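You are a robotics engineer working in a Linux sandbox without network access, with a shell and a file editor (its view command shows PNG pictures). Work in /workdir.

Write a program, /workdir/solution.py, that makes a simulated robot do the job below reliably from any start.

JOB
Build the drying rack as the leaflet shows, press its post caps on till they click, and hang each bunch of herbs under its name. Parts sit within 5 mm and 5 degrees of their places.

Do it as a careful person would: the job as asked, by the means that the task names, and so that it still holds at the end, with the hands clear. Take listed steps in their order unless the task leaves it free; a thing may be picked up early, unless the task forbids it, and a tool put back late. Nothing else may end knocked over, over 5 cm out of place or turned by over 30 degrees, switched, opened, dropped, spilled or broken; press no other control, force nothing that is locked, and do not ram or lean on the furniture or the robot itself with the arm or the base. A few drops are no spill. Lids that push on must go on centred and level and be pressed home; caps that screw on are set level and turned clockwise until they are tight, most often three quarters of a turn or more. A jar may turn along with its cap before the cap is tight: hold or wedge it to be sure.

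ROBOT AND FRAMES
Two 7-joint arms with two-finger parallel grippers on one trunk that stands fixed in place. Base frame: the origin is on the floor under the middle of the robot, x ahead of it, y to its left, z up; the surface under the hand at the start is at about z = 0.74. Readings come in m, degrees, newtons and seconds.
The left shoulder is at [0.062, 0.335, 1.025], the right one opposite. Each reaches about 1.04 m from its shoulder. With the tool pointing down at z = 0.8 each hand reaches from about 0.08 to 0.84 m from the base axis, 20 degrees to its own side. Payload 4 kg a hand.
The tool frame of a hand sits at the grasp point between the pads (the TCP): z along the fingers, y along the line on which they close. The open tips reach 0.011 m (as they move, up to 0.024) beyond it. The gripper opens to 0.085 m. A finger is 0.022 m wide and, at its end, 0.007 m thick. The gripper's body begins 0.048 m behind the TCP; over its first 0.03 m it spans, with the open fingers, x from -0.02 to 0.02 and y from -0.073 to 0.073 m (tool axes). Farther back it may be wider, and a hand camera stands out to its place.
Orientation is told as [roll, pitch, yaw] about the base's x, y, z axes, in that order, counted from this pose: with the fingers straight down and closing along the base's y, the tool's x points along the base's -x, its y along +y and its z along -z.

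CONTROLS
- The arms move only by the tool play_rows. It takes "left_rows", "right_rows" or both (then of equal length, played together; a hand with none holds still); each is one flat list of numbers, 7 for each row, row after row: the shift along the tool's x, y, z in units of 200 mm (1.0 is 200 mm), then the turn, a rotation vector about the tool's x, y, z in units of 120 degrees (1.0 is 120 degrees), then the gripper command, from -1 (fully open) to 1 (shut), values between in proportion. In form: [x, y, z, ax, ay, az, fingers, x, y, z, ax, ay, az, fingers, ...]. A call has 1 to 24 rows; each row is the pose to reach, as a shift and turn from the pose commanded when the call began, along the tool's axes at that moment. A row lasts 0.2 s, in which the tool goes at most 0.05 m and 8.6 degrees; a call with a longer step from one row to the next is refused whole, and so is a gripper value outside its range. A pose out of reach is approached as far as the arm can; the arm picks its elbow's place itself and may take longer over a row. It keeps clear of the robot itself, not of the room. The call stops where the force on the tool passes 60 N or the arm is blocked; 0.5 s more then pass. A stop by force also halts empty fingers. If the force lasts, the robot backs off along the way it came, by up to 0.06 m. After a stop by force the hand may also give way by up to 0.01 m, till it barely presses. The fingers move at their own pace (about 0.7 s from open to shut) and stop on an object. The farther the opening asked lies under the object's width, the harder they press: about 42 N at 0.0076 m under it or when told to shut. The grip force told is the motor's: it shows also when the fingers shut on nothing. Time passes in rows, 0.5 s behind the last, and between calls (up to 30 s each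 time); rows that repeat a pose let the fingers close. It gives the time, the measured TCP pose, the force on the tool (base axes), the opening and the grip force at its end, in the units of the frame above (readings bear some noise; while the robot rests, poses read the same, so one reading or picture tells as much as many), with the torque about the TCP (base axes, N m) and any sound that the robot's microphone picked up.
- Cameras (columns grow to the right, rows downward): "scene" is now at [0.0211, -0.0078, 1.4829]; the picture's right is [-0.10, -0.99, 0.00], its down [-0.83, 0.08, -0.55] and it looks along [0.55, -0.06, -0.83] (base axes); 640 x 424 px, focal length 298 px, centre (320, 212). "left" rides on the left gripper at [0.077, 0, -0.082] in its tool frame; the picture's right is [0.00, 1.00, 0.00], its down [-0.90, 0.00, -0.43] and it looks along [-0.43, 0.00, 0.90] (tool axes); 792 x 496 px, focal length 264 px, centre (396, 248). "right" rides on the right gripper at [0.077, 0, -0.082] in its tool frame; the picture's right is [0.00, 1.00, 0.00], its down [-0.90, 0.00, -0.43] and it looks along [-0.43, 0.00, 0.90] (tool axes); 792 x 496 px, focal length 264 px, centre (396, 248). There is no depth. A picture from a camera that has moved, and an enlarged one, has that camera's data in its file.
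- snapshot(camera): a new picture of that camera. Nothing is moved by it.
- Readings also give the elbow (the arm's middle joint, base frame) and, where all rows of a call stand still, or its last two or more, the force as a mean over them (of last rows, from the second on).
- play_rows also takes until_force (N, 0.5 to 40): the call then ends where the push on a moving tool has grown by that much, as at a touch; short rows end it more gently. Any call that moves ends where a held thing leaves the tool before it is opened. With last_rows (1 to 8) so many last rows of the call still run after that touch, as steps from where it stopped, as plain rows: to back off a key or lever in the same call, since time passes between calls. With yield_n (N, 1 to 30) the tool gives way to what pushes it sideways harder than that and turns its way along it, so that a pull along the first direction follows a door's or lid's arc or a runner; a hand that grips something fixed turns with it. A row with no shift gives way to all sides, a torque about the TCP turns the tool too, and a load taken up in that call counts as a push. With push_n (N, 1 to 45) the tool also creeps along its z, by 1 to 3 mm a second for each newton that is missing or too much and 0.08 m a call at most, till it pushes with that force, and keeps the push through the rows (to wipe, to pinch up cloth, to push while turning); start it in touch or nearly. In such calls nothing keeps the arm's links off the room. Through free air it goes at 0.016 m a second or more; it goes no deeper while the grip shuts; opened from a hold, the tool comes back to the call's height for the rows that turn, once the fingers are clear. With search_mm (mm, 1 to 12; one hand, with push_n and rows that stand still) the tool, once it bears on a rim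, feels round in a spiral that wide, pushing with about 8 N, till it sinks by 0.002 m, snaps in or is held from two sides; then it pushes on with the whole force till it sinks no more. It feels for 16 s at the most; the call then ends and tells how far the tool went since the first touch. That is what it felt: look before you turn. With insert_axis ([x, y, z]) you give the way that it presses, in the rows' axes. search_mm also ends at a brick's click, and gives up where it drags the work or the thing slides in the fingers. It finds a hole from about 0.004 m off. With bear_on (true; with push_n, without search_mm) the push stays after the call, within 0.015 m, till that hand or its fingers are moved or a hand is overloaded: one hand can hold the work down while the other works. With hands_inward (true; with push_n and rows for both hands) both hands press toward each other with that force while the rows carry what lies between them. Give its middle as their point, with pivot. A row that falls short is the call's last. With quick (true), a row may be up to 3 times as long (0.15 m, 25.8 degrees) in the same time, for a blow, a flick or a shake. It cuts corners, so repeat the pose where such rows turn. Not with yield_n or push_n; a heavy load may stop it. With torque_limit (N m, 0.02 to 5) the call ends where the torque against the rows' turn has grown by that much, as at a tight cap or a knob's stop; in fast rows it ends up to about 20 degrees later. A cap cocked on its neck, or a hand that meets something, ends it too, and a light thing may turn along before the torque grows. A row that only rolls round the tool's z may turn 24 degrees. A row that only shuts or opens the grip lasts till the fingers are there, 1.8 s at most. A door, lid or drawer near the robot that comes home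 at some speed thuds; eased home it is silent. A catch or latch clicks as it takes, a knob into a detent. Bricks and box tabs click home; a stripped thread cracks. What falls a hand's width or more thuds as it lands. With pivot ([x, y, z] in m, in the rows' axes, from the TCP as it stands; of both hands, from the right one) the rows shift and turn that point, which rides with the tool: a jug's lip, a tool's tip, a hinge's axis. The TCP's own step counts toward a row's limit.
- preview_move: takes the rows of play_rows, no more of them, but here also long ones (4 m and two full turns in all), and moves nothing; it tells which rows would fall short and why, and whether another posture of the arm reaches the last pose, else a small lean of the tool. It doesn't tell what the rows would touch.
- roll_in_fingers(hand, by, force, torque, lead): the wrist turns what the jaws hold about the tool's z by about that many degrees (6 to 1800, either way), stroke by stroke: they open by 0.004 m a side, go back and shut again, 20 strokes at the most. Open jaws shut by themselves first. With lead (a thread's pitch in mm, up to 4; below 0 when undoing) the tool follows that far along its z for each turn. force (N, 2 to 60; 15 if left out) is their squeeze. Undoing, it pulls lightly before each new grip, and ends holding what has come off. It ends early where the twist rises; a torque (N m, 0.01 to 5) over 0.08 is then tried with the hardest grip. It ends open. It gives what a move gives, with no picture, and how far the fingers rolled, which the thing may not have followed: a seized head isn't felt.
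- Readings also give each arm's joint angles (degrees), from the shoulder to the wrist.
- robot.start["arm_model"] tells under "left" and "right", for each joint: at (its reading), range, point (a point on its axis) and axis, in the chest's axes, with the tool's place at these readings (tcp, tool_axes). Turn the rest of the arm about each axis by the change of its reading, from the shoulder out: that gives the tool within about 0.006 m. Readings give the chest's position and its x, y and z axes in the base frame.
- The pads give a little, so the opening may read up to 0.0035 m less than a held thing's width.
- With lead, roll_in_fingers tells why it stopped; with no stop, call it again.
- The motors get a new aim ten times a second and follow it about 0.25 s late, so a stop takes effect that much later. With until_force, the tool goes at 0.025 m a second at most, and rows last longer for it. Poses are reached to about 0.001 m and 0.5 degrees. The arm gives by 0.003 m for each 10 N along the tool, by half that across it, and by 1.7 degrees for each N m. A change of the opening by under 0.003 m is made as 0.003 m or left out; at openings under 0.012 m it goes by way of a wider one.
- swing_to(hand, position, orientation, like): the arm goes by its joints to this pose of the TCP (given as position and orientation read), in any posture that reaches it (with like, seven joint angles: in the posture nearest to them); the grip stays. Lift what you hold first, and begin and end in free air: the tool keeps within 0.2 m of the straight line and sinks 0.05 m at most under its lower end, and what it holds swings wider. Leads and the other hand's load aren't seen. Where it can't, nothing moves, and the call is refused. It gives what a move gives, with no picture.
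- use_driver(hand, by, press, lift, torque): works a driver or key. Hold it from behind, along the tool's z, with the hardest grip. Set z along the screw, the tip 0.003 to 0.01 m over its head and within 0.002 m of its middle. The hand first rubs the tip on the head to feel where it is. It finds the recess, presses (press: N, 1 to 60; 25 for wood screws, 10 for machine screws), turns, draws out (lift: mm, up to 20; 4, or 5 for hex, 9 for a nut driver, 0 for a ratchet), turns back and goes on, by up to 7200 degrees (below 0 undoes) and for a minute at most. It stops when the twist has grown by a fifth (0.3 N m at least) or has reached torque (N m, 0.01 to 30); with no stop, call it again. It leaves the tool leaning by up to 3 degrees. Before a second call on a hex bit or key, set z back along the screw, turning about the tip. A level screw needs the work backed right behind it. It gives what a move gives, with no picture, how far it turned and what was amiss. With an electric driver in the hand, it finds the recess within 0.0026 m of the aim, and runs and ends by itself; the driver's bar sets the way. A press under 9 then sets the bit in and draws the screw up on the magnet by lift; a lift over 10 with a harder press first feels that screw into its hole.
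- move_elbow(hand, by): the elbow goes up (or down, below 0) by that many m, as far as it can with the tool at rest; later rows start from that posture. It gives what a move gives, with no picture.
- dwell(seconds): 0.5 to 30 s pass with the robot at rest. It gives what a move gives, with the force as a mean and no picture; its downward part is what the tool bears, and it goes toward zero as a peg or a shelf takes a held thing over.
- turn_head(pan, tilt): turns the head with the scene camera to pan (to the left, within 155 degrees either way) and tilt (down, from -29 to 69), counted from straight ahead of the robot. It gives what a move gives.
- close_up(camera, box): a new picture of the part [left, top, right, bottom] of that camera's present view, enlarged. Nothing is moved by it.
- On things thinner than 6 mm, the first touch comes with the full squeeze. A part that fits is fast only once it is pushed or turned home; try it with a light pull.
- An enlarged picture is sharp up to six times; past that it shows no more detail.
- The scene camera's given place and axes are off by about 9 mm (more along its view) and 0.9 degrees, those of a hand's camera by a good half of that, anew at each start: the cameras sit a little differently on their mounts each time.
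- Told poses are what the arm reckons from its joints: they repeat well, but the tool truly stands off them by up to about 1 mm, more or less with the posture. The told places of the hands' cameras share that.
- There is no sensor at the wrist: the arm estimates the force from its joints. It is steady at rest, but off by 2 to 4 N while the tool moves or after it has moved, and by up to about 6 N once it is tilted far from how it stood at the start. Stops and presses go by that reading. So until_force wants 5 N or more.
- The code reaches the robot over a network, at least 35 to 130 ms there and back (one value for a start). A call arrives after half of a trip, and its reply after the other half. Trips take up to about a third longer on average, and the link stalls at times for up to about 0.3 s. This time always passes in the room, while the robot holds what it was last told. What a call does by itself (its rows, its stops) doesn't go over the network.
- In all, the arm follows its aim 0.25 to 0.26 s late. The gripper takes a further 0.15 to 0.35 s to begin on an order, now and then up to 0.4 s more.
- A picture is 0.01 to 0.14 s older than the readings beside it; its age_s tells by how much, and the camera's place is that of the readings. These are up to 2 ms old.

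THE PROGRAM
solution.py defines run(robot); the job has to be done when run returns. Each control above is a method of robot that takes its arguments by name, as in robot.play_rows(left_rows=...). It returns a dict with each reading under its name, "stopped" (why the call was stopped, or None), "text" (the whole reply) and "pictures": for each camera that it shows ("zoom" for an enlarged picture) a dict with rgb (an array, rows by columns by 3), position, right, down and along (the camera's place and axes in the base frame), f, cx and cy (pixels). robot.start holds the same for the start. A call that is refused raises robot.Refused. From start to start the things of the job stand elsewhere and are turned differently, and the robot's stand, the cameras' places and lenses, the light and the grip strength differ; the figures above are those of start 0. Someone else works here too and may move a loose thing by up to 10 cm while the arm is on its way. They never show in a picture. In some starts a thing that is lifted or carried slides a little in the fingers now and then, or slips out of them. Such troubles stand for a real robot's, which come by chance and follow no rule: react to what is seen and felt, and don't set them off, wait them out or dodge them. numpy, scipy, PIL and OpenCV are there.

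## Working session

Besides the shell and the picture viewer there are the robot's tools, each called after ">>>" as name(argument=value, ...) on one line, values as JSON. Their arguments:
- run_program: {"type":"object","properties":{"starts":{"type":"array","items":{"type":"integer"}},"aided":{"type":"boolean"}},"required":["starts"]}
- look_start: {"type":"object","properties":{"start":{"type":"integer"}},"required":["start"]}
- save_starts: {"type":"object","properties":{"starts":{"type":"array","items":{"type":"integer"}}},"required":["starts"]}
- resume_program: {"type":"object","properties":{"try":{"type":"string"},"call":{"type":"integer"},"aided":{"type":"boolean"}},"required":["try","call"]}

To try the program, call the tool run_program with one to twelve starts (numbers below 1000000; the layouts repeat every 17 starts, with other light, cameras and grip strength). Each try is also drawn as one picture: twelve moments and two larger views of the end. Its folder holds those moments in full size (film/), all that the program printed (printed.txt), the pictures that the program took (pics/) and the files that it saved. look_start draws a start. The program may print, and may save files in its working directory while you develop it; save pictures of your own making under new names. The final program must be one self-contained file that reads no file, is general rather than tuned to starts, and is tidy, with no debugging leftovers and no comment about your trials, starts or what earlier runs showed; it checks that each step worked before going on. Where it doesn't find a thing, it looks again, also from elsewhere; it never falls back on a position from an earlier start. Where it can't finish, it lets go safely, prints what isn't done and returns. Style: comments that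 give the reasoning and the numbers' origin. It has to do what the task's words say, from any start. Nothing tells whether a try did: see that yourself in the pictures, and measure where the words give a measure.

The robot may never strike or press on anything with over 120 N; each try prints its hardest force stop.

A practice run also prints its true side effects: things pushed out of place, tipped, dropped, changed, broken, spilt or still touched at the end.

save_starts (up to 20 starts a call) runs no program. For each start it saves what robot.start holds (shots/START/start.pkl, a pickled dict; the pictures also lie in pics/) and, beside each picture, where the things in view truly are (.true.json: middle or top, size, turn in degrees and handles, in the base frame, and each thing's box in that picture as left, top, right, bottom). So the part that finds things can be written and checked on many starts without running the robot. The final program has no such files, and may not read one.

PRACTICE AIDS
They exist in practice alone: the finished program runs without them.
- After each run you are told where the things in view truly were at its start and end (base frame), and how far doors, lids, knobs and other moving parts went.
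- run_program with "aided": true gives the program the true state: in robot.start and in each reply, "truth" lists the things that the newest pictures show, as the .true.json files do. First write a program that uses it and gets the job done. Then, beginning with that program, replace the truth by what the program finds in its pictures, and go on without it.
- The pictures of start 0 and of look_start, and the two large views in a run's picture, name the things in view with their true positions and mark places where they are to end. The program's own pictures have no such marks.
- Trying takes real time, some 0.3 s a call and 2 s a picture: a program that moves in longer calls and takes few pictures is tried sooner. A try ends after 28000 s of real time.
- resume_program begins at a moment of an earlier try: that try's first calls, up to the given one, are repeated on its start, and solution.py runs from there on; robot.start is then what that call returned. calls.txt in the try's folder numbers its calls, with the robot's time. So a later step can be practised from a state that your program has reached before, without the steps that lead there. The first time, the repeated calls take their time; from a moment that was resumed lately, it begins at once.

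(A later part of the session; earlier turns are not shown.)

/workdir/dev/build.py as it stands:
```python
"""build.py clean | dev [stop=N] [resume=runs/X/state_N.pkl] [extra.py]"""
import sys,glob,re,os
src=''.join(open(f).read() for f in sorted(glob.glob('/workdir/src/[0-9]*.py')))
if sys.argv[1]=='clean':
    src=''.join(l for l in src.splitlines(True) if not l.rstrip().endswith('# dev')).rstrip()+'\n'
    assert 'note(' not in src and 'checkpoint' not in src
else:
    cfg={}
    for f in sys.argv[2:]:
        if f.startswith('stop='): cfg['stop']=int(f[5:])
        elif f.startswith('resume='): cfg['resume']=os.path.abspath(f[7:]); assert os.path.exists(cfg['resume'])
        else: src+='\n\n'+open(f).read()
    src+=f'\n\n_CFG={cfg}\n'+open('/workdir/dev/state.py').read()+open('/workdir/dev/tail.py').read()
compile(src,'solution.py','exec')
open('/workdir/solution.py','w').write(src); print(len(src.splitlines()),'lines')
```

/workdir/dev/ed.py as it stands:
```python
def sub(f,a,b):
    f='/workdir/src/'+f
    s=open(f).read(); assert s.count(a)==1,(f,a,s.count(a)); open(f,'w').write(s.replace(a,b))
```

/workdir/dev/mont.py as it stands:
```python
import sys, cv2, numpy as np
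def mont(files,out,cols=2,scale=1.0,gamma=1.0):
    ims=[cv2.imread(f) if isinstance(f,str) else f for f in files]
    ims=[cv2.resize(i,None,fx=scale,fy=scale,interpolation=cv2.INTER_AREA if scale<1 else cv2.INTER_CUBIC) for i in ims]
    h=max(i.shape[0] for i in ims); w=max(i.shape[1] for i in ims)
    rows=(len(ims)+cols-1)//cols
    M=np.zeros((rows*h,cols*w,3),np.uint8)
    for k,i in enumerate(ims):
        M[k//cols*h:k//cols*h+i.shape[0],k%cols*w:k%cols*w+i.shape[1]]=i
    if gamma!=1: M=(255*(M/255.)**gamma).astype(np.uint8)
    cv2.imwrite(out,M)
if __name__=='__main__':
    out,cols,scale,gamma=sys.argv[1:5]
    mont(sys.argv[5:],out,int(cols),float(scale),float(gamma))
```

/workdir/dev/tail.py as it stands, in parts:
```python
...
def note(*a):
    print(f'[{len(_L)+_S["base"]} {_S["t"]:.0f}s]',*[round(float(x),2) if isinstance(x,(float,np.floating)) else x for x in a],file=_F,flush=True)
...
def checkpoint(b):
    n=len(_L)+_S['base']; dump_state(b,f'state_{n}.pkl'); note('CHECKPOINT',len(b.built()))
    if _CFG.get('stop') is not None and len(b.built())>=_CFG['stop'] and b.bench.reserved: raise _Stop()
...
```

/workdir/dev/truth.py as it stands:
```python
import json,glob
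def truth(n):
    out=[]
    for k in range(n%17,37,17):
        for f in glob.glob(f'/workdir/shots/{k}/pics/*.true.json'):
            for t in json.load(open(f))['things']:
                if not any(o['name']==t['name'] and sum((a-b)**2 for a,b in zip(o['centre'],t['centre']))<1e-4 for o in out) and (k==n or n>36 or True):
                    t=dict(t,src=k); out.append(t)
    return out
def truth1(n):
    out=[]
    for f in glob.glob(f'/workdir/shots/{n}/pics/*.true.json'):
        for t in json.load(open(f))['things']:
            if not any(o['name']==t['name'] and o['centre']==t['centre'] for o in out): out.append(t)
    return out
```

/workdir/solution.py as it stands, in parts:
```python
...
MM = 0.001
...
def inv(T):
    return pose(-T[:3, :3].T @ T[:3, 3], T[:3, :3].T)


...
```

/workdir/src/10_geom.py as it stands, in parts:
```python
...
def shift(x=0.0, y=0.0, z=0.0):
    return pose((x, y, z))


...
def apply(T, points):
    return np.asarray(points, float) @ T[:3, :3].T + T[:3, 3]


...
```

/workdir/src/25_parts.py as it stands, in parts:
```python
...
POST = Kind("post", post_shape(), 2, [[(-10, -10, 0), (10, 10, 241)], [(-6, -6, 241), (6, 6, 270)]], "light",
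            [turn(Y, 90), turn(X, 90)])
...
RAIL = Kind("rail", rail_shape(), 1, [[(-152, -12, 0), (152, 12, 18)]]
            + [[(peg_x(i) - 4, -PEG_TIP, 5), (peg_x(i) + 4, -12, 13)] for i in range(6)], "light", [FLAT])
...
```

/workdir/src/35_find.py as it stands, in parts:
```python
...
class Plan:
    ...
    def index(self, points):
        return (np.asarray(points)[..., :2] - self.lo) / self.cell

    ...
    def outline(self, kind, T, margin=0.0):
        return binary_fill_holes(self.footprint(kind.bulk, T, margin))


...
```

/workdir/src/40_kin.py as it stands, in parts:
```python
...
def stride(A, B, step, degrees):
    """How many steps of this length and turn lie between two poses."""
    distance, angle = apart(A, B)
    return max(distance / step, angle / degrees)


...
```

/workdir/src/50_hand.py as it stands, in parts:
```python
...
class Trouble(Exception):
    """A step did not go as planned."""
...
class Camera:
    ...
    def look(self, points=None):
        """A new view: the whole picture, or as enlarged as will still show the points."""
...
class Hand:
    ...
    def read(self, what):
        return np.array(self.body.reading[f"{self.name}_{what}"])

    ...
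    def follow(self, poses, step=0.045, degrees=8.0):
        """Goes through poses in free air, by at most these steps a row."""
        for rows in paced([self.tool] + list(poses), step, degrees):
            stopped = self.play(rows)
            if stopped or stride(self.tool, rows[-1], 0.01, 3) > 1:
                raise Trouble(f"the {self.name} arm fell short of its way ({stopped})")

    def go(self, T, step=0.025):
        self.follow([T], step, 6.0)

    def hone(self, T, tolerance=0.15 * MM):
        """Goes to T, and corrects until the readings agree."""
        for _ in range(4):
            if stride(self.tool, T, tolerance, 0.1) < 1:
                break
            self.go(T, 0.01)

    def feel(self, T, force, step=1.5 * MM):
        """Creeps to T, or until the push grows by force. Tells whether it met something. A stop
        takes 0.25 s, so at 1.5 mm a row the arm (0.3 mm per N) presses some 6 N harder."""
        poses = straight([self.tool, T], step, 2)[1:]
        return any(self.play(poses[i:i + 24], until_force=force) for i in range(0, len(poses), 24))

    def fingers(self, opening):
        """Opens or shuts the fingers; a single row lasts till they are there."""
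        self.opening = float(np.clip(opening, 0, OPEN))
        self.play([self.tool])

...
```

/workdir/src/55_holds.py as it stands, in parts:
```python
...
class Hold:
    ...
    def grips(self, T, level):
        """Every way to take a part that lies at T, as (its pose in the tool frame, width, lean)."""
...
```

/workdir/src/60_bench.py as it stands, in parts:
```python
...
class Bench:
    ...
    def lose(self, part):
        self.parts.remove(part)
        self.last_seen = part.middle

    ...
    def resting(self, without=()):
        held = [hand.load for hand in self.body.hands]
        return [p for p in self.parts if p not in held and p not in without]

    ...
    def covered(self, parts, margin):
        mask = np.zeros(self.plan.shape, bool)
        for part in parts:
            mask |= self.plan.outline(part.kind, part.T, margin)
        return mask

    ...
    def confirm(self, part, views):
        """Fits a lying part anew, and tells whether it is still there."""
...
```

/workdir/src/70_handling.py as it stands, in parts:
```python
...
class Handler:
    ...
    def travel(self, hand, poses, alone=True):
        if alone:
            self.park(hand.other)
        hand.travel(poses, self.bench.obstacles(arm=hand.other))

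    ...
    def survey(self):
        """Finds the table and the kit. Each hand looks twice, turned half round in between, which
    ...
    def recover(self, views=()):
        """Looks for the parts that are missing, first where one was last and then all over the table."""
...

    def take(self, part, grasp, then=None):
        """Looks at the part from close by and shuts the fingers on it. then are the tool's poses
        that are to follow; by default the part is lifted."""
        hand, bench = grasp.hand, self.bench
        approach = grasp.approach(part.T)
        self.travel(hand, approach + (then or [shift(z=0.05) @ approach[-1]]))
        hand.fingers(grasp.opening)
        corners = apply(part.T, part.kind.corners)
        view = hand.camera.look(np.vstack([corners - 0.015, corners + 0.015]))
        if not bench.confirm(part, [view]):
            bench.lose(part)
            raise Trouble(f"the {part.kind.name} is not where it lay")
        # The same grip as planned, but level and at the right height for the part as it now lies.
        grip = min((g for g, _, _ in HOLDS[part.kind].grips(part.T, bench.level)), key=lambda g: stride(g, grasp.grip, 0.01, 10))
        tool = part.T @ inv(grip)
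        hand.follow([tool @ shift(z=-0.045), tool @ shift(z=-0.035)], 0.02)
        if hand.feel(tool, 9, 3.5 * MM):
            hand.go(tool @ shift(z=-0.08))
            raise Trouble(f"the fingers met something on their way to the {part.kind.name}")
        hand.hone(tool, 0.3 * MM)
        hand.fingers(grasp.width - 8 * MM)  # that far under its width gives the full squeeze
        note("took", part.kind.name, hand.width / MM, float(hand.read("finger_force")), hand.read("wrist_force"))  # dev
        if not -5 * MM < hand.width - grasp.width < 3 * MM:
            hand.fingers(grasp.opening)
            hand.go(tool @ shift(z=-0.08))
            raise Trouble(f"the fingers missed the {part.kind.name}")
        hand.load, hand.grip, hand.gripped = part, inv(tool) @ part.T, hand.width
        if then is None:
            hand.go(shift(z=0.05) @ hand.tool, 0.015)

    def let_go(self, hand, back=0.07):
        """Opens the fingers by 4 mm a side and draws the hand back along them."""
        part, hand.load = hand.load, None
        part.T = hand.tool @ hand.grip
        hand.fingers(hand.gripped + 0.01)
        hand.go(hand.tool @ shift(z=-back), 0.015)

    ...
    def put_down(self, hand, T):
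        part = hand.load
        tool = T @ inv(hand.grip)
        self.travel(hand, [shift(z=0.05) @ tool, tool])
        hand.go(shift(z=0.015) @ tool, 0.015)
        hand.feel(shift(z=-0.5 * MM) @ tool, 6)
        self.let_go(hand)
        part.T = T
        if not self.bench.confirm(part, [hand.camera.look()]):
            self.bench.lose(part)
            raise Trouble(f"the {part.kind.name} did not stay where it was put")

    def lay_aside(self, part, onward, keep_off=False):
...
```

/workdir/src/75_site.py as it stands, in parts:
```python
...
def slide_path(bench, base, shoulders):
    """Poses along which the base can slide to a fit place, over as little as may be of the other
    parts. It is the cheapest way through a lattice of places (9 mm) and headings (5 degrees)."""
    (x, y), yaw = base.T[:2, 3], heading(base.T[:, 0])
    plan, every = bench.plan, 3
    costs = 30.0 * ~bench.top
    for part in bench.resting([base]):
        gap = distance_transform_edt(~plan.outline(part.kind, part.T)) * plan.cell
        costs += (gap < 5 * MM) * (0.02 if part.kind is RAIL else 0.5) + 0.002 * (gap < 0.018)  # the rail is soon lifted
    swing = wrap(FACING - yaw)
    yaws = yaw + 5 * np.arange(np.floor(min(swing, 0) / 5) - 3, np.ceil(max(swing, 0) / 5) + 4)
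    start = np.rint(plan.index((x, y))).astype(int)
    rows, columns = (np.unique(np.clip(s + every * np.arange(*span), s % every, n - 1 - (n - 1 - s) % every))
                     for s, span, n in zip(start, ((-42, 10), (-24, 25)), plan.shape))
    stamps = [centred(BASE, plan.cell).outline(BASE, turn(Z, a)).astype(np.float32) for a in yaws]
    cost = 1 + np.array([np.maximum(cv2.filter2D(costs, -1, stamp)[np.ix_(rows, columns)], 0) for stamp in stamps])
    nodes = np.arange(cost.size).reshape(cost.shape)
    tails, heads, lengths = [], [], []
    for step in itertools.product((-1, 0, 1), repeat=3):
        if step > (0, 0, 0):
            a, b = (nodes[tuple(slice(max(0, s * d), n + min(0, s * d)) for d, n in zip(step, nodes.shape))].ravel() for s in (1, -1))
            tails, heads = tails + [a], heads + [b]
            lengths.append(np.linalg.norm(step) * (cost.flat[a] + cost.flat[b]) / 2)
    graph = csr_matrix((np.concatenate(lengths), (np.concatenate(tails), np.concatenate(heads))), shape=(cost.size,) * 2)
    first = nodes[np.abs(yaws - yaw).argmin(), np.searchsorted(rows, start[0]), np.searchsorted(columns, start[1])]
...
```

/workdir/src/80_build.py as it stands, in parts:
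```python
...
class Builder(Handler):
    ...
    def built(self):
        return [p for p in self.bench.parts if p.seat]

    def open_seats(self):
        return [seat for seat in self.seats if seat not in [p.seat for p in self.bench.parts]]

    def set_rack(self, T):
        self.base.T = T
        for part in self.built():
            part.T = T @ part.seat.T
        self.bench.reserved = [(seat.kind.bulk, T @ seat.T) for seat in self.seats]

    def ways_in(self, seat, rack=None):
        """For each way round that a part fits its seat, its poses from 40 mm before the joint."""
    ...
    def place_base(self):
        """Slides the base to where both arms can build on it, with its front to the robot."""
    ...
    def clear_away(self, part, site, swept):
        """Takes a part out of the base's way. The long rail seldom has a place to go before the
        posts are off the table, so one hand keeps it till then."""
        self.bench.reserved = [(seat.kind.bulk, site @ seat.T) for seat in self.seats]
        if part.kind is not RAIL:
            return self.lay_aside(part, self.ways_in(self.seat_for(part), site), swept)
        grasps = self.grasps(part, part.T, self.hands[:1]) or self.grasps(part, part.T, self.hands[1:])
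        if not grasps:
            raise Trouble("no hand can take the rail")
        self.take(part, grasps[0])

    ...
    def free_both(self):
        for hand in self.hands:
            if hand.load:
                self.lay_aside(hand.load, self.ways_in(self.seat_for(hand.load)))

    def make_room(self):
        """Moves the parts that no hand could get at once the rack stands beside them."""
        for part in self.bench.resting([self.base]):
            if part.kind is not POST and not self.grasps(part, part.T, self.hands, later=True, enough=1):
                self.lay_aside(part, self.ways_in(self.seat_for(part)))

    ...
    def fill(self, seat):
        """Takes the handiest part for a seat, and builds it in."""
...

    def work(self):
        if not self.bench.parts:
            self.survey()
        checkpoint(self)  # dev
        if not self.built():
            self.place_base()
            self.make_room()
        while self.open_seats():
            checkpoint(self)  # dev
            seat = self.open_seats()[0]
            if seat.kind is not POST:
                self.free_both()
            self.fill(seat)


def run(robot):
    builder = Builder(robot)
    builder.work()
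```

View /workdir/pics/m.png

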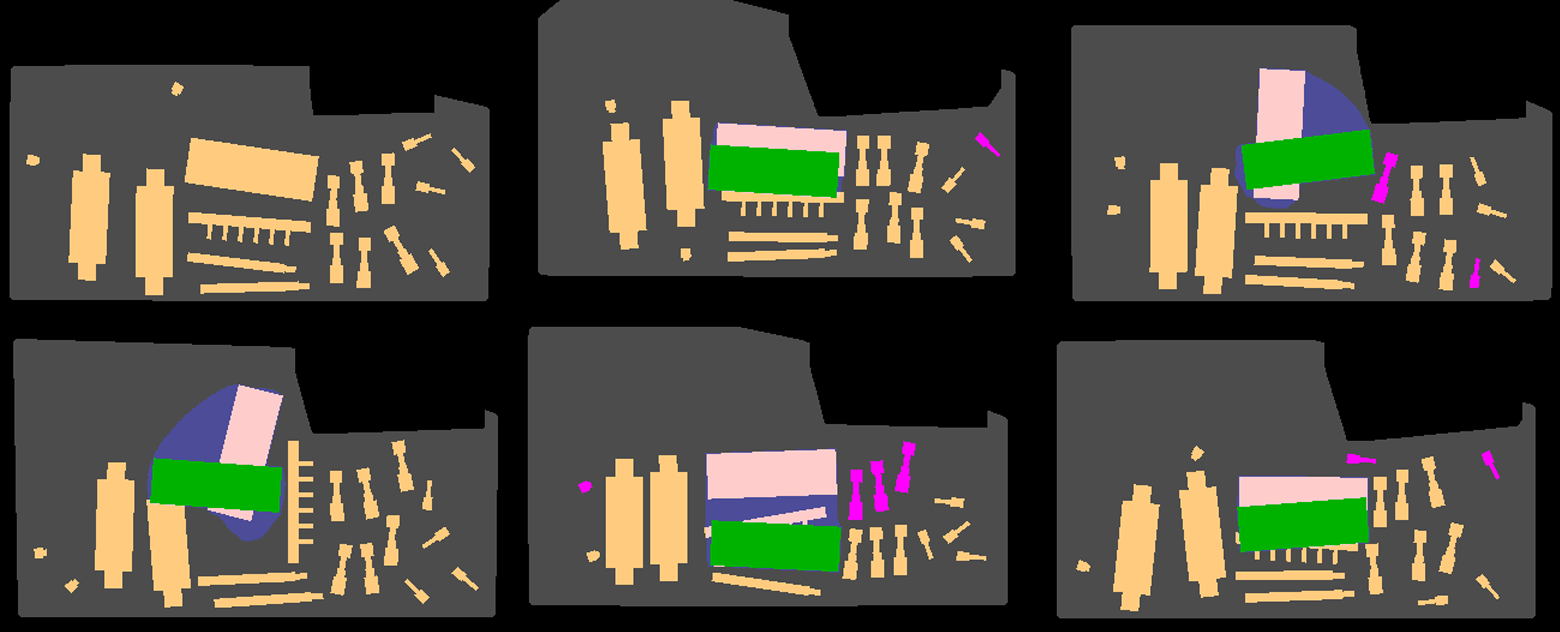

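```bash
cd /workdir/dev && python3 - <<'EOF'
from ed import sub
sub('75_site.py','''    costs = 30.0 * ~bench.top
    for part in bench.resting([base]):
        gap = distance_transform_edt(~plan.outline(part.kind, part.T)) * plan.cell
        costs += (gap < 5 * MM) * (0.02 if part.kind is RAIL else 0.5) + 0.002 * (gap < 0.018)  # the rail is soon lifted
''','''    # Costs per cell covered: the rail is soon lifted, other parts are best given a wide berth.
    loose = [p for p in bench.resting([base]) if p.kind is not RAIL]
    costs = 50.0 * ~bench.top + bench.covered(loose, 4 * MM) + 0.005 * bench.covered(loose, 0.018)
    costs += 0.002 * bench.covered(bench.resting(loose + [base]), 6 * MM)
    touch = bench.covered(loose, 4 * MM) * 1.0
''')
sub('75_site.py','''    cost = 1 + np.array([np.maximum(cv2.filter2D(costs, -1, stamp)[np.ix_(rows, columns)], 0) for stamp in stamps])
''','''    cost, touch = (np.array([cv2.filter2D(m, -1, stamp)[np.ix_(rows, columns)] for stamp in stamps]) for m in (costs, touch))
    cost += 1 + 30 * (touch > 0.5)
''')
EOF
python3 t_p2.py 7 9 > /tmp/a.txt & python3 t_p2.py 10 12 13 | grep array; wait; grep array /tmp/a.txt; cd ..; python3 dev/build.py dev stop=2
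```

```text
10 1.9 [(21, ['rail']), (21, []), (array([ 0.62, -0.05]), -94), ('left', [np.float64(3.4)]), ('right', [np.float64(1.1)])]
12 1.5 [(19, ['rail', 'post', 'bunch', 'bunch']), (21, ['rail']), (21, []), (array([0.59, 0.08]), -98), ('left', [np.float64(1.5)]), ('right', [np.float64(2.5)])]
13 0.9 [(8, ['rail']), (8, []), (array([0.63, 0.03]), -86), ('left', [np.float64(1.0)]), ('right', [np.float64(1.1)])]
7 0.9 [(7, ['rail']), (8, []), (array([ 0.65, -0.01]), -94), ('left', [np.float64(1.2)]), ('right', [np.float64(1.3)])]
9 1.7 [(17, ['rail']), (17, []), (array([0.65, 0.01]), -83), ('left', [np.float64(0.9)]), ('right', [np.float64(2.5)])]
2037 lines
```

>>> run_program(starts=[0])

```text
start 0: the program ran to its end; ended at 88 s after 42 calls; force stops 0; side effects: none; picture: runs/011_start0/film.png
truly, at the start (base frame, m): rack base middle [0.608, -0.067, 0.757], turned -91.0 degrees; rack post middle [0.352, -0.06, 0.75], turned 87.0 degrees; drying screen middle [0.541, 0.175, 0.748], turned 5.0 degrees; wooden key middle [0.467, -0.579, 0.746], turned 83.0 degrees; wooden key middle [0.609, -0.456, 0.746], turned -162.0 degrees; rack post middle [0.412, -0.048, 0.75], turned 91.0 degrees; drying screen middle [0.652, 0.336, 0.748], turned 2.0 degrees; wooden key middle [0.394, -0.484, 0.746], turned -128.0 degrees; wooden key middle [0.472, -0.478, 0.746], turned 12.0 degrees; lavender bunch middle [0.569, -0.331, 0.752], turned -89.0 degrees; marigold bunch middle [0.441, -0.266, 0.752], turned -86.0 degrees; mint bunch middle [0.568, -0.383, 0.752], turned -92.0 degrees; rose bunch middle [0.385, -0.387, 0.752], turned -83.0 degrees; chamomile bunch middle [0.585, -0.272, 0.752], turned -96.0 degrees; cornflower bunch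 middle [0.416, -0.327, 0.752], turned -86.0 degrees; peg rail middle [0.485, -0.069, 0.749], turned -96.0 degrees
truly, at the end (base frame, m): rack base middle [0.608, -0.067, 0.757], turned -91.0 degrees; rack post middle [0.352, -0.06, 0.75], turned 87.0 degrees; drying screen middle [0.541, 0.175, 0.748], turned 5.0 degrees; wooden key middle [0.467, -0.579, 0.746], turned 83.0 degrees; wooden key middle [0.609, -0.456, 0.746], turned -162.0 degrees; rack post middle [0.395, -0.099, 0.75], turned 91.0 degrees; drying screen middle [0.652, 0.336, 0.748], turned 2.0 degrees; wooden key middle [0.394, -0.484, 0.746], turned -128.0 degrees; wooden key middle [0.472, -0.478, 0.746], turned 12.0 degrees; lavender bunch middle [0.569, -0.331, 0.752], turned -89.0 degrees; marigold bunch middle [0.441, -0.266, 0.752], turned -86.0 degrees; mint bunch middle [0.568, -0.383, 0.752], turned -92.0 degrees; rose bunch middle [0.385, -0.387, 0.752], turned -83.0 degrees; chamomile bunch middle [0.595, -0.272, 0.752], turned 84.0 degrees; cornflower bunch middle [0.416, -0.327, 0.752], turned -86.0 degrees; peg rail middle [0.485, -0.069, 0.749], turned -96.0 degrees
2032, in run
    else: _run(P)
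          ~~~~^^^
  File "solution.py", line 1978, in run
    builder.work()
    ~~~~~~~~~~~~^^
  File "solution.py", line 1973, in work
    self.fill(seat)
    ~~~~~~~~~^^^^^^
  File "solution.py", line 1958, in fill
    self.take(part, grasp)
    ~~~~~~~~~^^^^^^^^^^^^^
  File "solution.py", line 1637, in take
    raise Trouble(f"the fingers met something on their way to the {part.kind.name}")
<run_path>.Trouble: the fingers met something on their way to the post

real 68 cpu 12 calls 42 {'t': 88.2, 'pics': 9, 'base': 0}
```

```bash
cd /workdir && cat runs/011_start0/notes.txt | head -70; ls runs/011_start0/pics | tr '\n' ' '; tail -8 runs/011_start0/calls.txt | cut -c1-200; cd runs/011_start0/pics; python3 ../../../dev/mont.py /workdir/pics/m.png 2 0.9 0.8 $(ls *.png | tail -4)
```

```text
[2 1s] rows right 2 to [  80.24   24.32  104.08  100.99  -23.63   85.68 -152.96] strain 0.74 1.36
[4 3s] swing left 2 [ 18.2  22.9 -20.9  78.    8.   80.6 141. ] to [-53.01  15.82 -79.58  97.28  15.8   80.17 151.05] 0.38
[8 9s] rows right 2 to [ 61.8    1.32  51.4  108.65   4.78  46.02 -13.19] strain 0.16 0.05
[11 17s] rows left 2 to [-20.9    5.18 -40.51 105.42  15.22  47.7  -26.8 ] strain 0.1 0.05
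[14 24s] pads 1.0 [ 2.32 -2.97 -5.06]
[14 24s] pads 1.0 [0.4  3.54 5.31]
[14 24s] rough right [-3.46 -2.03  4.39  0.35 -0.02  0.04]
[14 24s] rough left [ 2.37  0.07 -5.56 -0.03  0.44  0.37]
[14 24s] camera right [-3.42 -2.55  4.53  0.25  0.01  0.04] [0.82 0.75 0.72]
[14 24s] camera left [ 2.61 -0.41 -5.54 -0.14  0.36  0.27] [0.82 0.75 0.72]
[14 24s] screen [0.76 0.62 0.  ]
[14 24s] base [0.84 0.   0.  ]
[14 24s] rail [0.84 0.84 0.19]
[14 24s] post [0.79 0.76 0.42 0.  ]
[14 24s] bunch [0.8  0.78 0.78 0.77 0.77 0.71 0.   0.  ]
[14 24s] key [0.93 0.91 0.91 0.83 0.   0.  ]
[14 24s] cap [0.97 0.82 0.   0.  ]
[14 24s] camera right [-3.41 -2.64  4.49  0.23  0.01  0.03] [0.75 0.71 0.82 0.85 0.74 0.78]
[14 24s] camera left [ 2.7  -0.73 -5.5  -0.18  0.35  0.28] [0.75 0.71 0.82 0.85 0.74 0.78]
[14 24s] CHECKPOINT 0
[14 24s] rows left 2 to [-49.36   2.18 -13.5   98.14   0.52  79.75  -9.24] strain 0.01 0.0
[15 37s] rows right 2 to [ 49.59  31.21  11.16 112.67  45.92  19.37  96.39] strain 0.12 0.03
[18 44s] lettering 1.24
[18 44s] aside bunch 2 [ 0.6  -0.27  0.75]
[18 44s] rows right 2 to [ -4.45  44.21 -17.92  81.2   14.84  56.9  156.02] strain 0.3 0.24
[21 49s] confirm bunch 0.93 [ 2.05  2.13 -1.44 -2.08  1.56  2.28]
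[28 59s] took bunch 12.4 27.8 [ 0.4  0.1 -0.1]
[29 61s] rows right 3 to [ 21.43  43.03  26.45  92.37 -26.65  48.38   8.97] strain 0.19 0.17
[36 76s] confirm bunch 0.86 [ 1.64  1.95  0.27 -1.71  1.56 -0.58]
[36 76s] CHECKPOINT 0
[36 76s] fill the left post right 2.09 [ 0.41 -0.05  0.75]
[36 76s] rows right 2 to [  8.68  30.99 -17.88 116.68 -26.15  27.03  89.95] strain 0.31 0.08
[39 82s] confirm post 0.96 [-0.29  0.65  0.49 -0.02  0.02 -0.  ]
[42 88s] Traceback (most recent call last):
  File "solution.py", line 2032, in run
    else: _run(P)
          ~~~~^^^
  File "solution.py", line 1978, in run
    builder.work()
    ~~~~~~~~~~~~^^
  File "solution.py", line 1973, in work
    self.fill(seat)
    ~~~~~~~~~^^^^^^
  File "solution.py", line 1958, in fill
    self.take(part, grasp)
    ~~~~~~~~~^^^^^^^^^^^^^
  File "solution.py", line 1637, in take
    raise Trouble(f"the fingers met something on their way to the {part.kind.name}")
<run_path>.Trouble: the fingers met something on their way to the post

000_left.json 000_left.png 000_right.json 000_right.png 000_scene.json 000_scene.png 002_scene.json 002_scene.png 004_right.json 004_right.png 009_left.json 009_left.png 013_right.json 013_right.png 017_left.json 017_left.png 023_zoom.json 023_zoom.png 026_zoom.json 026_zoom.png 046_right.json 046_right.png 050_right.json 050_right.png 35 76.4 s play_rows
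36 76.5 s snapshot
37 80.8 s play_rows
38 82.4 s play_rows
39 82.5 s snapshot
40 84.3 s play_rows
41 86.4 s play_rows
42 88.2 s play_rows
```

View /workdir/pics/m.png

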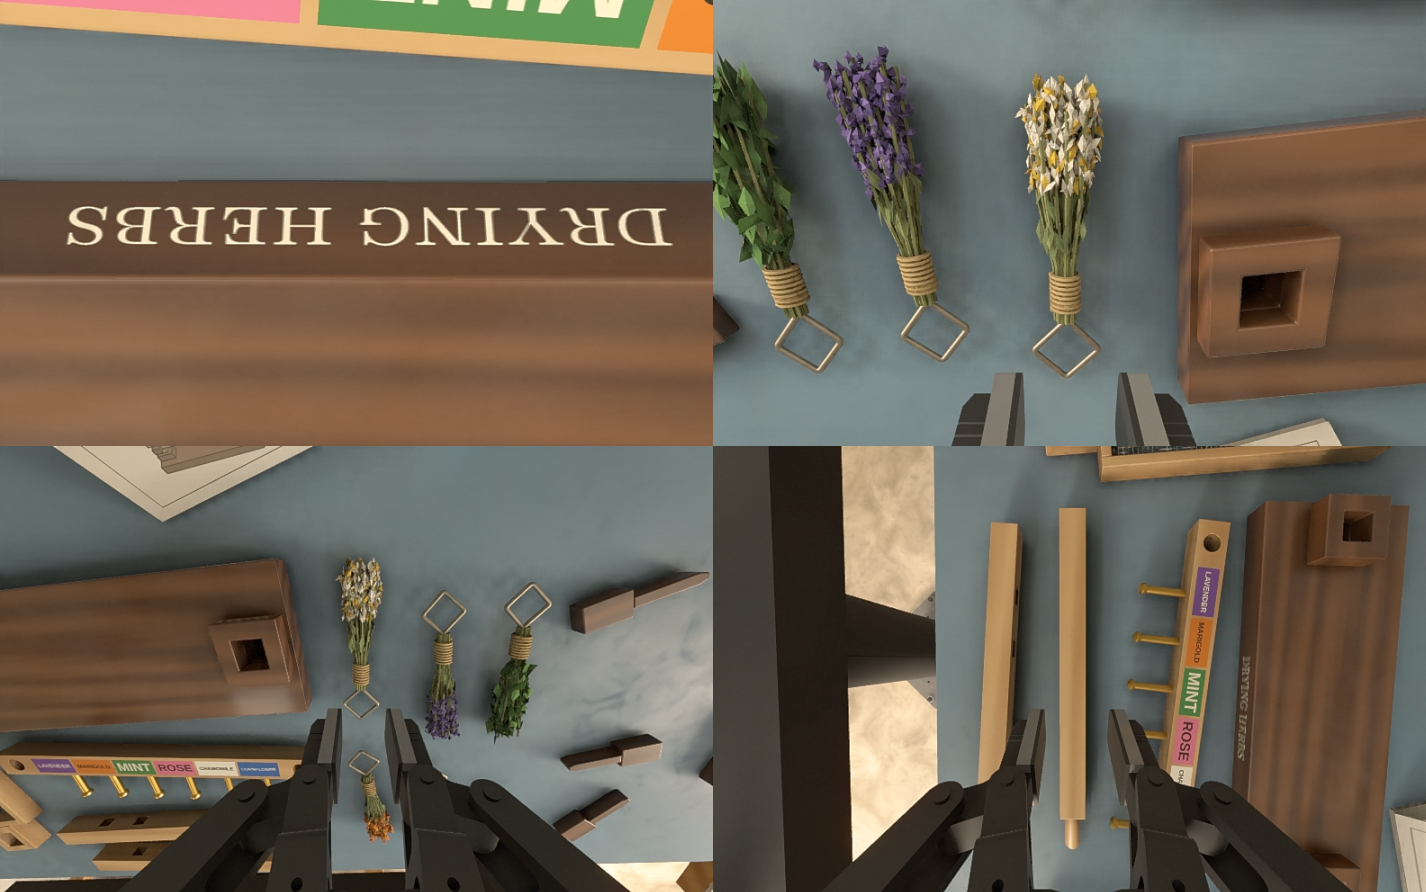

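```bash
cd /workdir/dev && python3 - <<'EOF'
from ed import sub
f='70_handling.py'
s=open('/workdir/src/'+f).read()
a=s.index('    def take(self'); b=s.index('    def let_go(')
s=s[:a]+'''    def check(self, hand, part):
        """Makes sure from a close picture that a part lies where it should."""
        corners = apply(part.T, part.kind.corners)
        if not self.bench.confirm(part, [hand.camera.look(np.vstack([corners - 0.015, corners + 0.015]))]):
            self.bench.lose(part)
            raise Trouble(f"the {part.kind.name} is not where it lay")

    def take(self, part, grasp, then=None):
        """Shuts the fingers on a part, with a look before and after. then are the tool's poses
        that are to follow; by default the part is lifted."""
        hand, name = grasp.hand, part.kind.name
        approach = grasp.approach(part.T)
        self.travel(hand, approach + (then or [shift(z=0.05) @ approach[-1]]))
        hand.fingers(grasp.opening)
        self.check(hand, part)
        # The grip that was planned, but level and at the right height for the part as it now lies.
        grip = min((g for g, _, _ in HOLDS[part.kind].grips(part.T, self.bench.level)), key=lambda g: stride(g, grasp.grip, 0.01, 10))
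        tool = part.T @ inv(grip)
        try:
            hand.follow([tool @ shift(z=-0.045), tool @ shift(z=-0.035)], 0.02)
            if hand.feel(tool, 9, 3.5 * MM):
                raise Trouble(f"the fingers met something on their way to the {name}")
            hand.hone(tool, 0.3 * MM)
            hand.fingers(grasp.width - 8 * MM)  # that far under its width gives the full squeeze
            note("took", name, hand.width / MM, float(hand.read("finger_force")), hand.read("wrist_force"))  # dev
            if not -5 * MM < hand.width - grasp.width < 3 * MM:
                raise Trouble(f"the fingers missed the {name}")
            self.check(hand, part)
        except Trouble:
            hand.fingers(max(grasp.opening, hand.width + 6 * MM) if hand.opening < grasp.opening else grasp.opening)
            hand.go(tool @ shift(z=-0.08))
            raise
        hand.load, hand.grip, hand.gripped = part, inv(hand.tool) @ part.T, hand.width
        if then is None:
            hand.go(shift(z=0.05) @ hand.tool, 0.015)

'''+s[b:]
open('/workdir/src/'+f,'w').write(s)
sub(f,'''        if not self.bench.confirm(part, [hand.camera.look()]):
            self.bench.lose(part)
            raise Trouble(f"the {part.kind.name} did not stay where it was put")
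''','''        self.check(hand, part)
''')
f='80_build.py'
sub(f,'''        self.bench.reserved = [(seat.kind.bulk, T @ seat.T) for seat in self.seats]

''','''        self.reserve(T)

    def reserve(self, T):
        """Marks the room of a finished rack at T, with 8 mm to spare since it shifts a little."""
        self.bench.reserved = [(seat.kind.bulk + [[-8 * MM], [8 * MM]], T @ seat.T) for seat in self.seats]

''')
sub(f,'''        self.bench.reserved = [(seat.kind.bulk, site @ seat.T) for seat in self.seats]
''','''        self.reserve(site)
''')
s=open('/workdir/src/'+f).read()
a=s.index('    def work(self'); b=s.index('def run(')
s=s[:a]+'''    def advance(self):
        """Does whatever comes next, going by how things stand."""
        for hand in self.hands:
            if hand.emptied:
                part, hand.load = hand.load, None
                part.T = hand.tool @ hand.grip
                self.bench.lose(part)
        self.recover()
        if not self.built():
            self.place_base()
            self.make_room()
        seat = self.open_seats()[0]
        if seat.kind is not POST:
            self.free_both()
        self.fill(seat)

    def work(self):
        if not self.bench.parts:  # dev
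            self.survey()
        troubles = 0
        while self.open_seats():
            checkpoint(self)  # dev
            try:
                self.advance()
            except Trouble as trouble:
                note("TROUBLE", trouble)  # dev
                troubles += 1
                if troubles > 3:
                    raise


'''+s[b:]
open('/workdir/src/'+f,'w').write(s)
EOF
cd ..; python3 dev/build.py dev stop=3
```

```text
2061 lines
```

>>> run_program(starts=[0])

```text
start 0: the program ran to its end; ended at 250 s after 142 calls; force stops 0; side effects: none; picture: runs/012_start0/film.png
truly, at the start (base frame, m): rack base middle [0.608, -0.067, 0.757], turned -91.0 degrees; rack post middle [0.352, -0.06, 0.75], turned 87.0 degrees; drying screen middle [0.541, 0.175, 0.748], turned 5.0 degrees; wooden key middle [0.467, -0.579, 0.746], turned 83.0 degrees; wooden key middle [0.609, -0.456, 0.746], turned -162.0 degrees; rack post middle [0.412, -0.048, 0.75], turned 91.0 degrees; drying screen middle [0.652, 0.336, 0.748], turned 2.0 degrees; wooden key middle [0.394, -0.484, 0.746], turned -128.0 degrees; wooden key middle [0.472, -0.478, 0.746], turned 12.0 degrees; lavender bunch middle [0.569, -0.331, 0.752], turned -89.0 degrees; marigold bunch middle [0.441, -0.266, 0.752], turned -86.0 degrees; mint bunch middle [0.568, -0.383, 0.752], turned -92.0 degrees; rose bunch middle [0.385, -0.387, 0.752], turned -83.0 degrees; chamomile bunch middle [0.585, -0.272, 0.752], turned -96.0 degrees; cornflower bunch middle [0.416, -0.327, 0.752], turned -86.0 degrees; peg rail middle [0.485, -0.069, 0.749], turned -96.0 degrees
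truly, at the end (base frame, m): rack base middle [0.608, -0.067, 0.757], turned -91.0 degrees; rack post middle [0.606, -0.201, 0.879], turned 89.0 degrees; drying screen middle [0.541, 0.175, 0.748], turned 5.0 degrees; wooden key middle [0.603, 0.069, 0.796], turned -90.0 degrees; rack post middle [0.61, 0.069, 0.879], turned 89.0 degrees; drying screen middle [0.652, 0.336, 0.748], turned 2.0 degrees; lavender bunch middle [0.569, -0.331, 0.752], turned -89.0 degrees; marigold bunch middle [0.441, -0.266, 0.752], turned -86.0 degrees; mint bunch middle [0.568, -0.383, 0.752], turned -92.0 degrees; rose bunch middle [0.385, -0.387, 0.752], turned -83.0 degrees; chamomile bunch middle [0.526, -0.24, 0.752], turned -157.0 degrees; cornflower bunch middle [0.416, -0.327, 0.752], turned -86.0 degrees; peg rail middle [0.488, -0.057, 0.749], turned 84.0 degrees; post cap middle [0.591, 0.475, 0.751], turned 125.0 degrees; post cap middle [0.498, 0.433, 0.751], turned -117.0 degrees
real 255 cpu 14 calls 142 {'t': 249.5, 'pics': 30, 'base': 0}
```

```bash
cd /workdir && tail -n +21 runs/012_start0/notes.txt | grep -v ' rows '; cd runs/012_start0/pics; python3 ../../../dev/mont.py /workdir/pics/m.png 3 0.7 0.8 $(ls *.png | tail -12)
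```

```text
[18 43s] lettering 1.25
[18 43s] aside rail 1 [ 0.49 -0.06  0.75]
[18 43s] swing right 2 [ 50.   31.3  11.3 112.7  46.3  19.6  95.8] to [  30.02   39.09   -0.1    89.2     0.08   51.71 -125.99] 0.15
[25 61s] confirm rail 0.96 [-1.01  0.22 -0.63 -0.01 -0.03  0.02]
[32 71s] took rail 23.9 41.3 [-0.1 -0.6  0.4]
[33 71s] confirm rail 0.93 [-0.18 -0.92 -0.43  0.05  0.07 -0.13]
[41 89s] confirm rail 0.94 [-0.3   1.16 -0.49  0.02  0.07  0.18]
[41 89s] aside bunch 4 [ 0.53 -0.24  0.75]
[44 95s] confirm bunch 0.95 [ 2.07  1.58 -1.05 -1.14  1.96  2.27]
[51 104s] took bunch 12.4 29.4 [0.1 1.  0.3]
[52 104s] confirm bunch 0.73 [ 0.65 -1.75 -0.67  1.1  -0.23  0.12]
[59 117s] confirm bunch 0.83 [-0.65  2.04  0.1  -1.83 -0.14  0.39]
[59 117s] fill the left post right 2.11 [ 0.41 -0.05  0.75]
[62 122s] confirm post 0.95 [-0.17  0.82  0.54  0.06  0.02 -0.  ]
[69 132s] took post 20.1 41.4 [ 0.3 -0.4  0.8]
[70 132s] confirm post 0.9 [ 0.02  0.35  0.23 -0.02  0.   -0.  ]
[74 141s] measure the left post 0.96 0.0 [ 0.54 -0.08  0.42  0.12 -0.37  0.17] [-0.02  0.16 -0.1  -0.26 -0.03  0.  ]
[76 143s] measure the left post 0.98 0.86 [ 0.15  0.13  0.15  0.04 -0.04 -0.06] [-1.31  0.22 -0.69 -0.04  0.04 -0.05]
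[81 153s] pushed False -0.24 [ 1.3 -2.   2.9]
[85 157s] CHECKPOINT 1
[85 157s] fill the right post right 2.73 [ 0.35 -0.06  0.75]
[85 157s] swing right 3 [-18.2  64.1 -40.4  84.1 -46.7  46.  -56.1] to [ 40.97  24.56  21.32 129.99 -62.82  32.93 120.55] 0.25
[92 171s] confirm post 0.95 [-0.18  0.48  0.23 -0.03  0.01 -0.  ]
[99 182s] took post 20.1 42.0 [1.5 0.6 2.3]
[100 182s] confirm post 0.93 [-0.04  0.57  0.49 -0.03  0.    0.  ]
[104 191s] measure the right post 1.0 1.0 [ 0.53  0.08  0.43  0.   -0.2  -0.02] [-0.02  0.02  0.65  0.04 -0.05  0.03]
[106 193s] measure the right post 1.0 0.96 [ 0.07 -0.02  0.09 -0.04 -0.04 -0.  ] [ 1.62  0.13 -0.18 -0.09  0.07  0.08]
[111 203s] pushed False -0.64 [ 3.1 -0.2  4. ]
[115 206s] CHECKPOINT 2
[115 206s] fill the lower left key right 1.33 [ 0.61 -0.46  0.75]
[119 216s] confirm key 0.98 [-0.75  0.93 -0.56 -0.07  0.01 -0.45]
[126 226s] took key 20.1 41.6 [ 1.9  0.8 -1. ]
[127 226s] confirm key 0.98 [-0.48  1.59  0.7  -0.09 -0.    0.14]
[130 232s] measure the lower left key 0.94 0.89 [-0.21  0.29 -0.09  0.13  0.04  0.45] [-1.68 -0.39 -0.33  0.04 -0.07  0.11]
[132 234s] measure the lower left key 0.92 0.77 [-0.13  0.01  0.16 -0.04  0.24 -0.01] [-0.09  0.44  0.48  0.1  -0.02  0.03]
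[138 246s] pushed False -0.65 [ 1.4  1.  -1.3]
[142 250s] CHECKPOINT 3
```

View /workdir/pics/m.png

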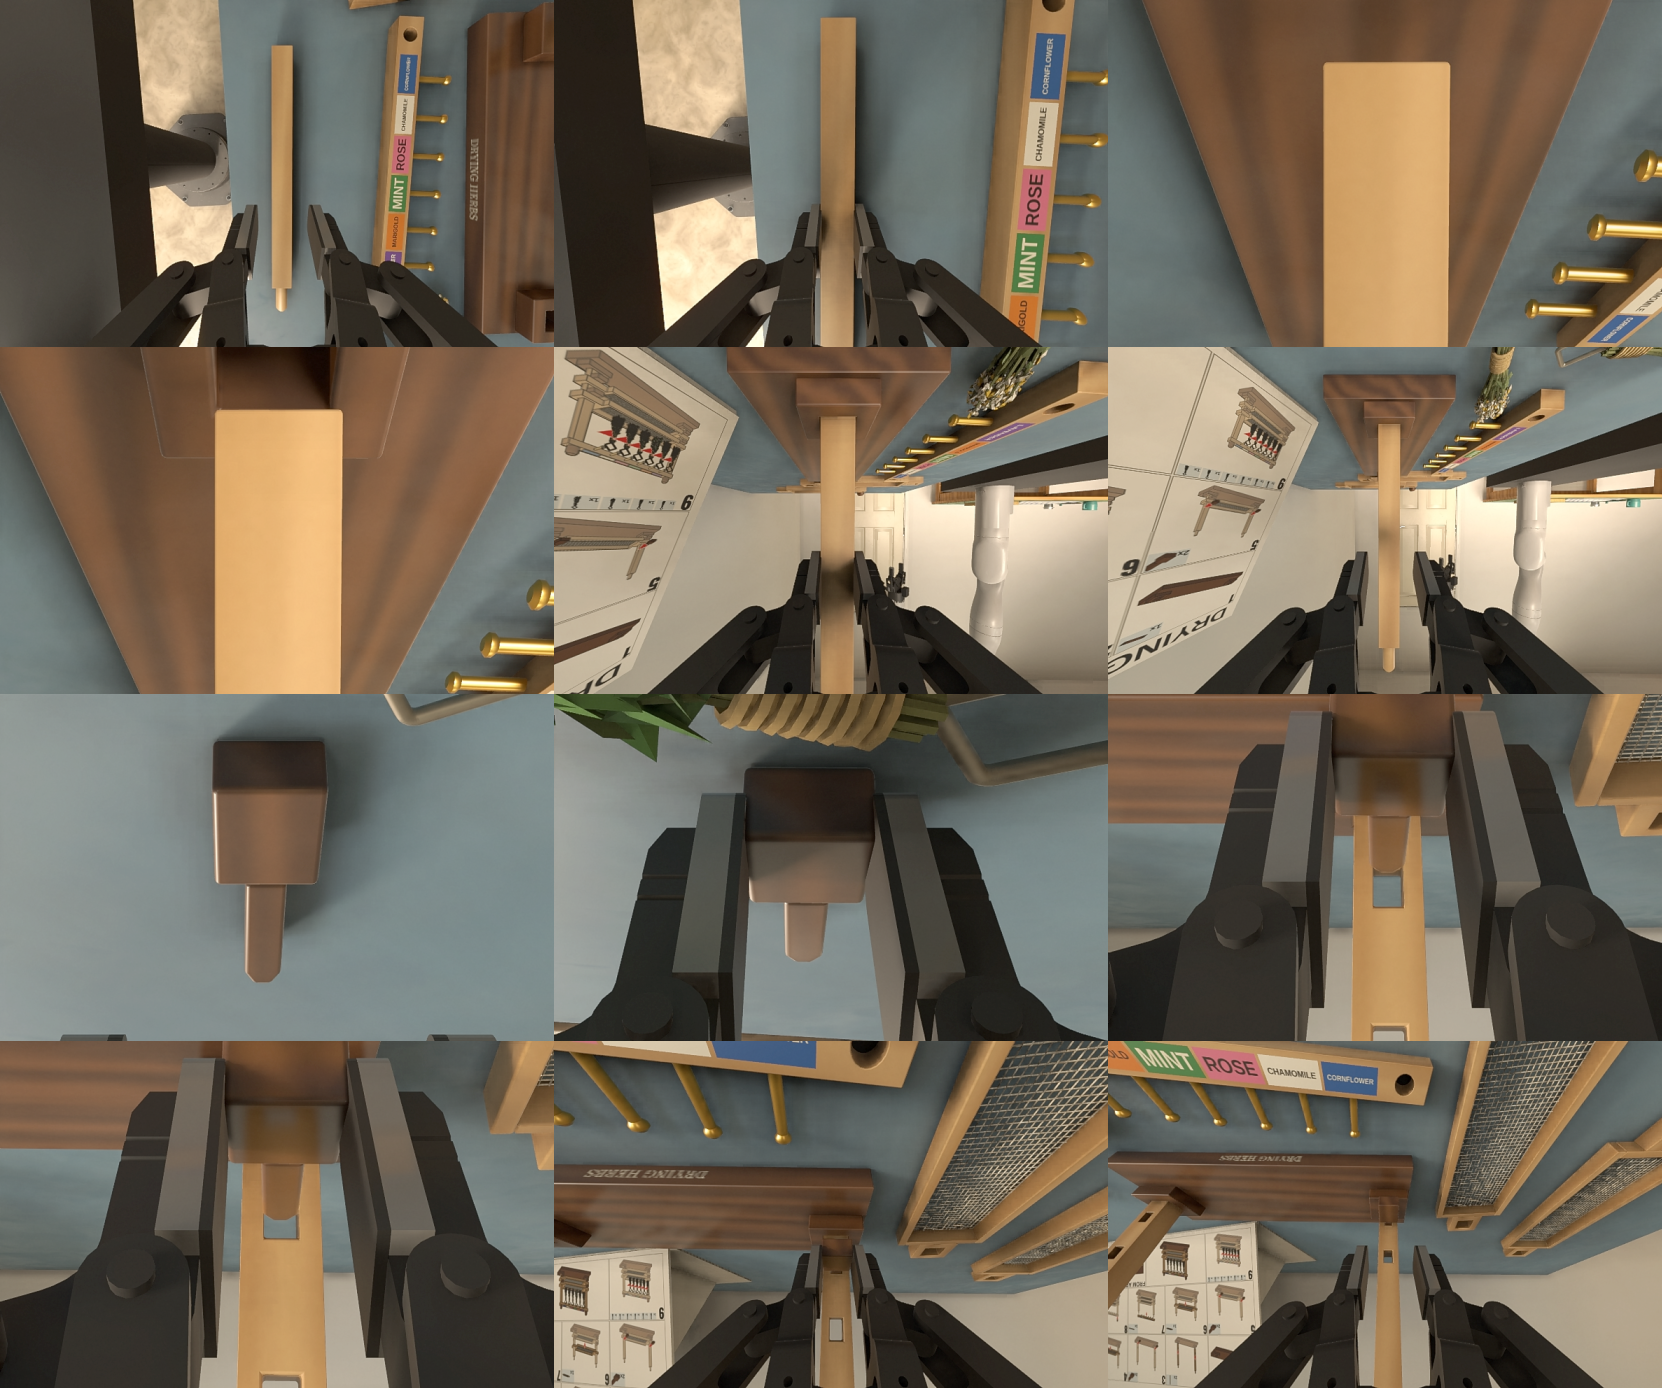

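```bash
cd /workdir && python3 - <<'EOF'
import sys,glob,cv2; sys.path.insert(0,'dev')
from truth import truth1; from mont import mont
print([t for t in truth1(0) if 'key' in t['name']][0])
F=sorted(glob.glob('runs/012_start0/pics/*.png'))[-2:]
a=cv2.imread(F[0])[230:430,300:500]; b=cv2.imread(F[1])[190:350,320:480]
mont([cv2.resize(i,(600,600),interpolation=cv2.INTER_CUBIC) for i in (a,b)],'pics/m.png',2,1,0.6)
EOF
ls runs/012_start0/film | tr '\n' ' '
```

```text
{'name': 'wooden key', 'centre': [0.467, -0.579, 0.746], 'size': [0.02, 0.071, 0.012], 'yaw': 83.0, 'tilt': 0, 'foot_top_z': [0.74, 0.752], 'box': [481, 203, 489, 213]}
00_0s.png 01_17s.png 02_43s.png 03_58s.png 04_77s.png 05_95s.png 06_114s.png 07_134s.png 08_162s.png 09_182s.png 10_216s.png 11_250s.png 
```

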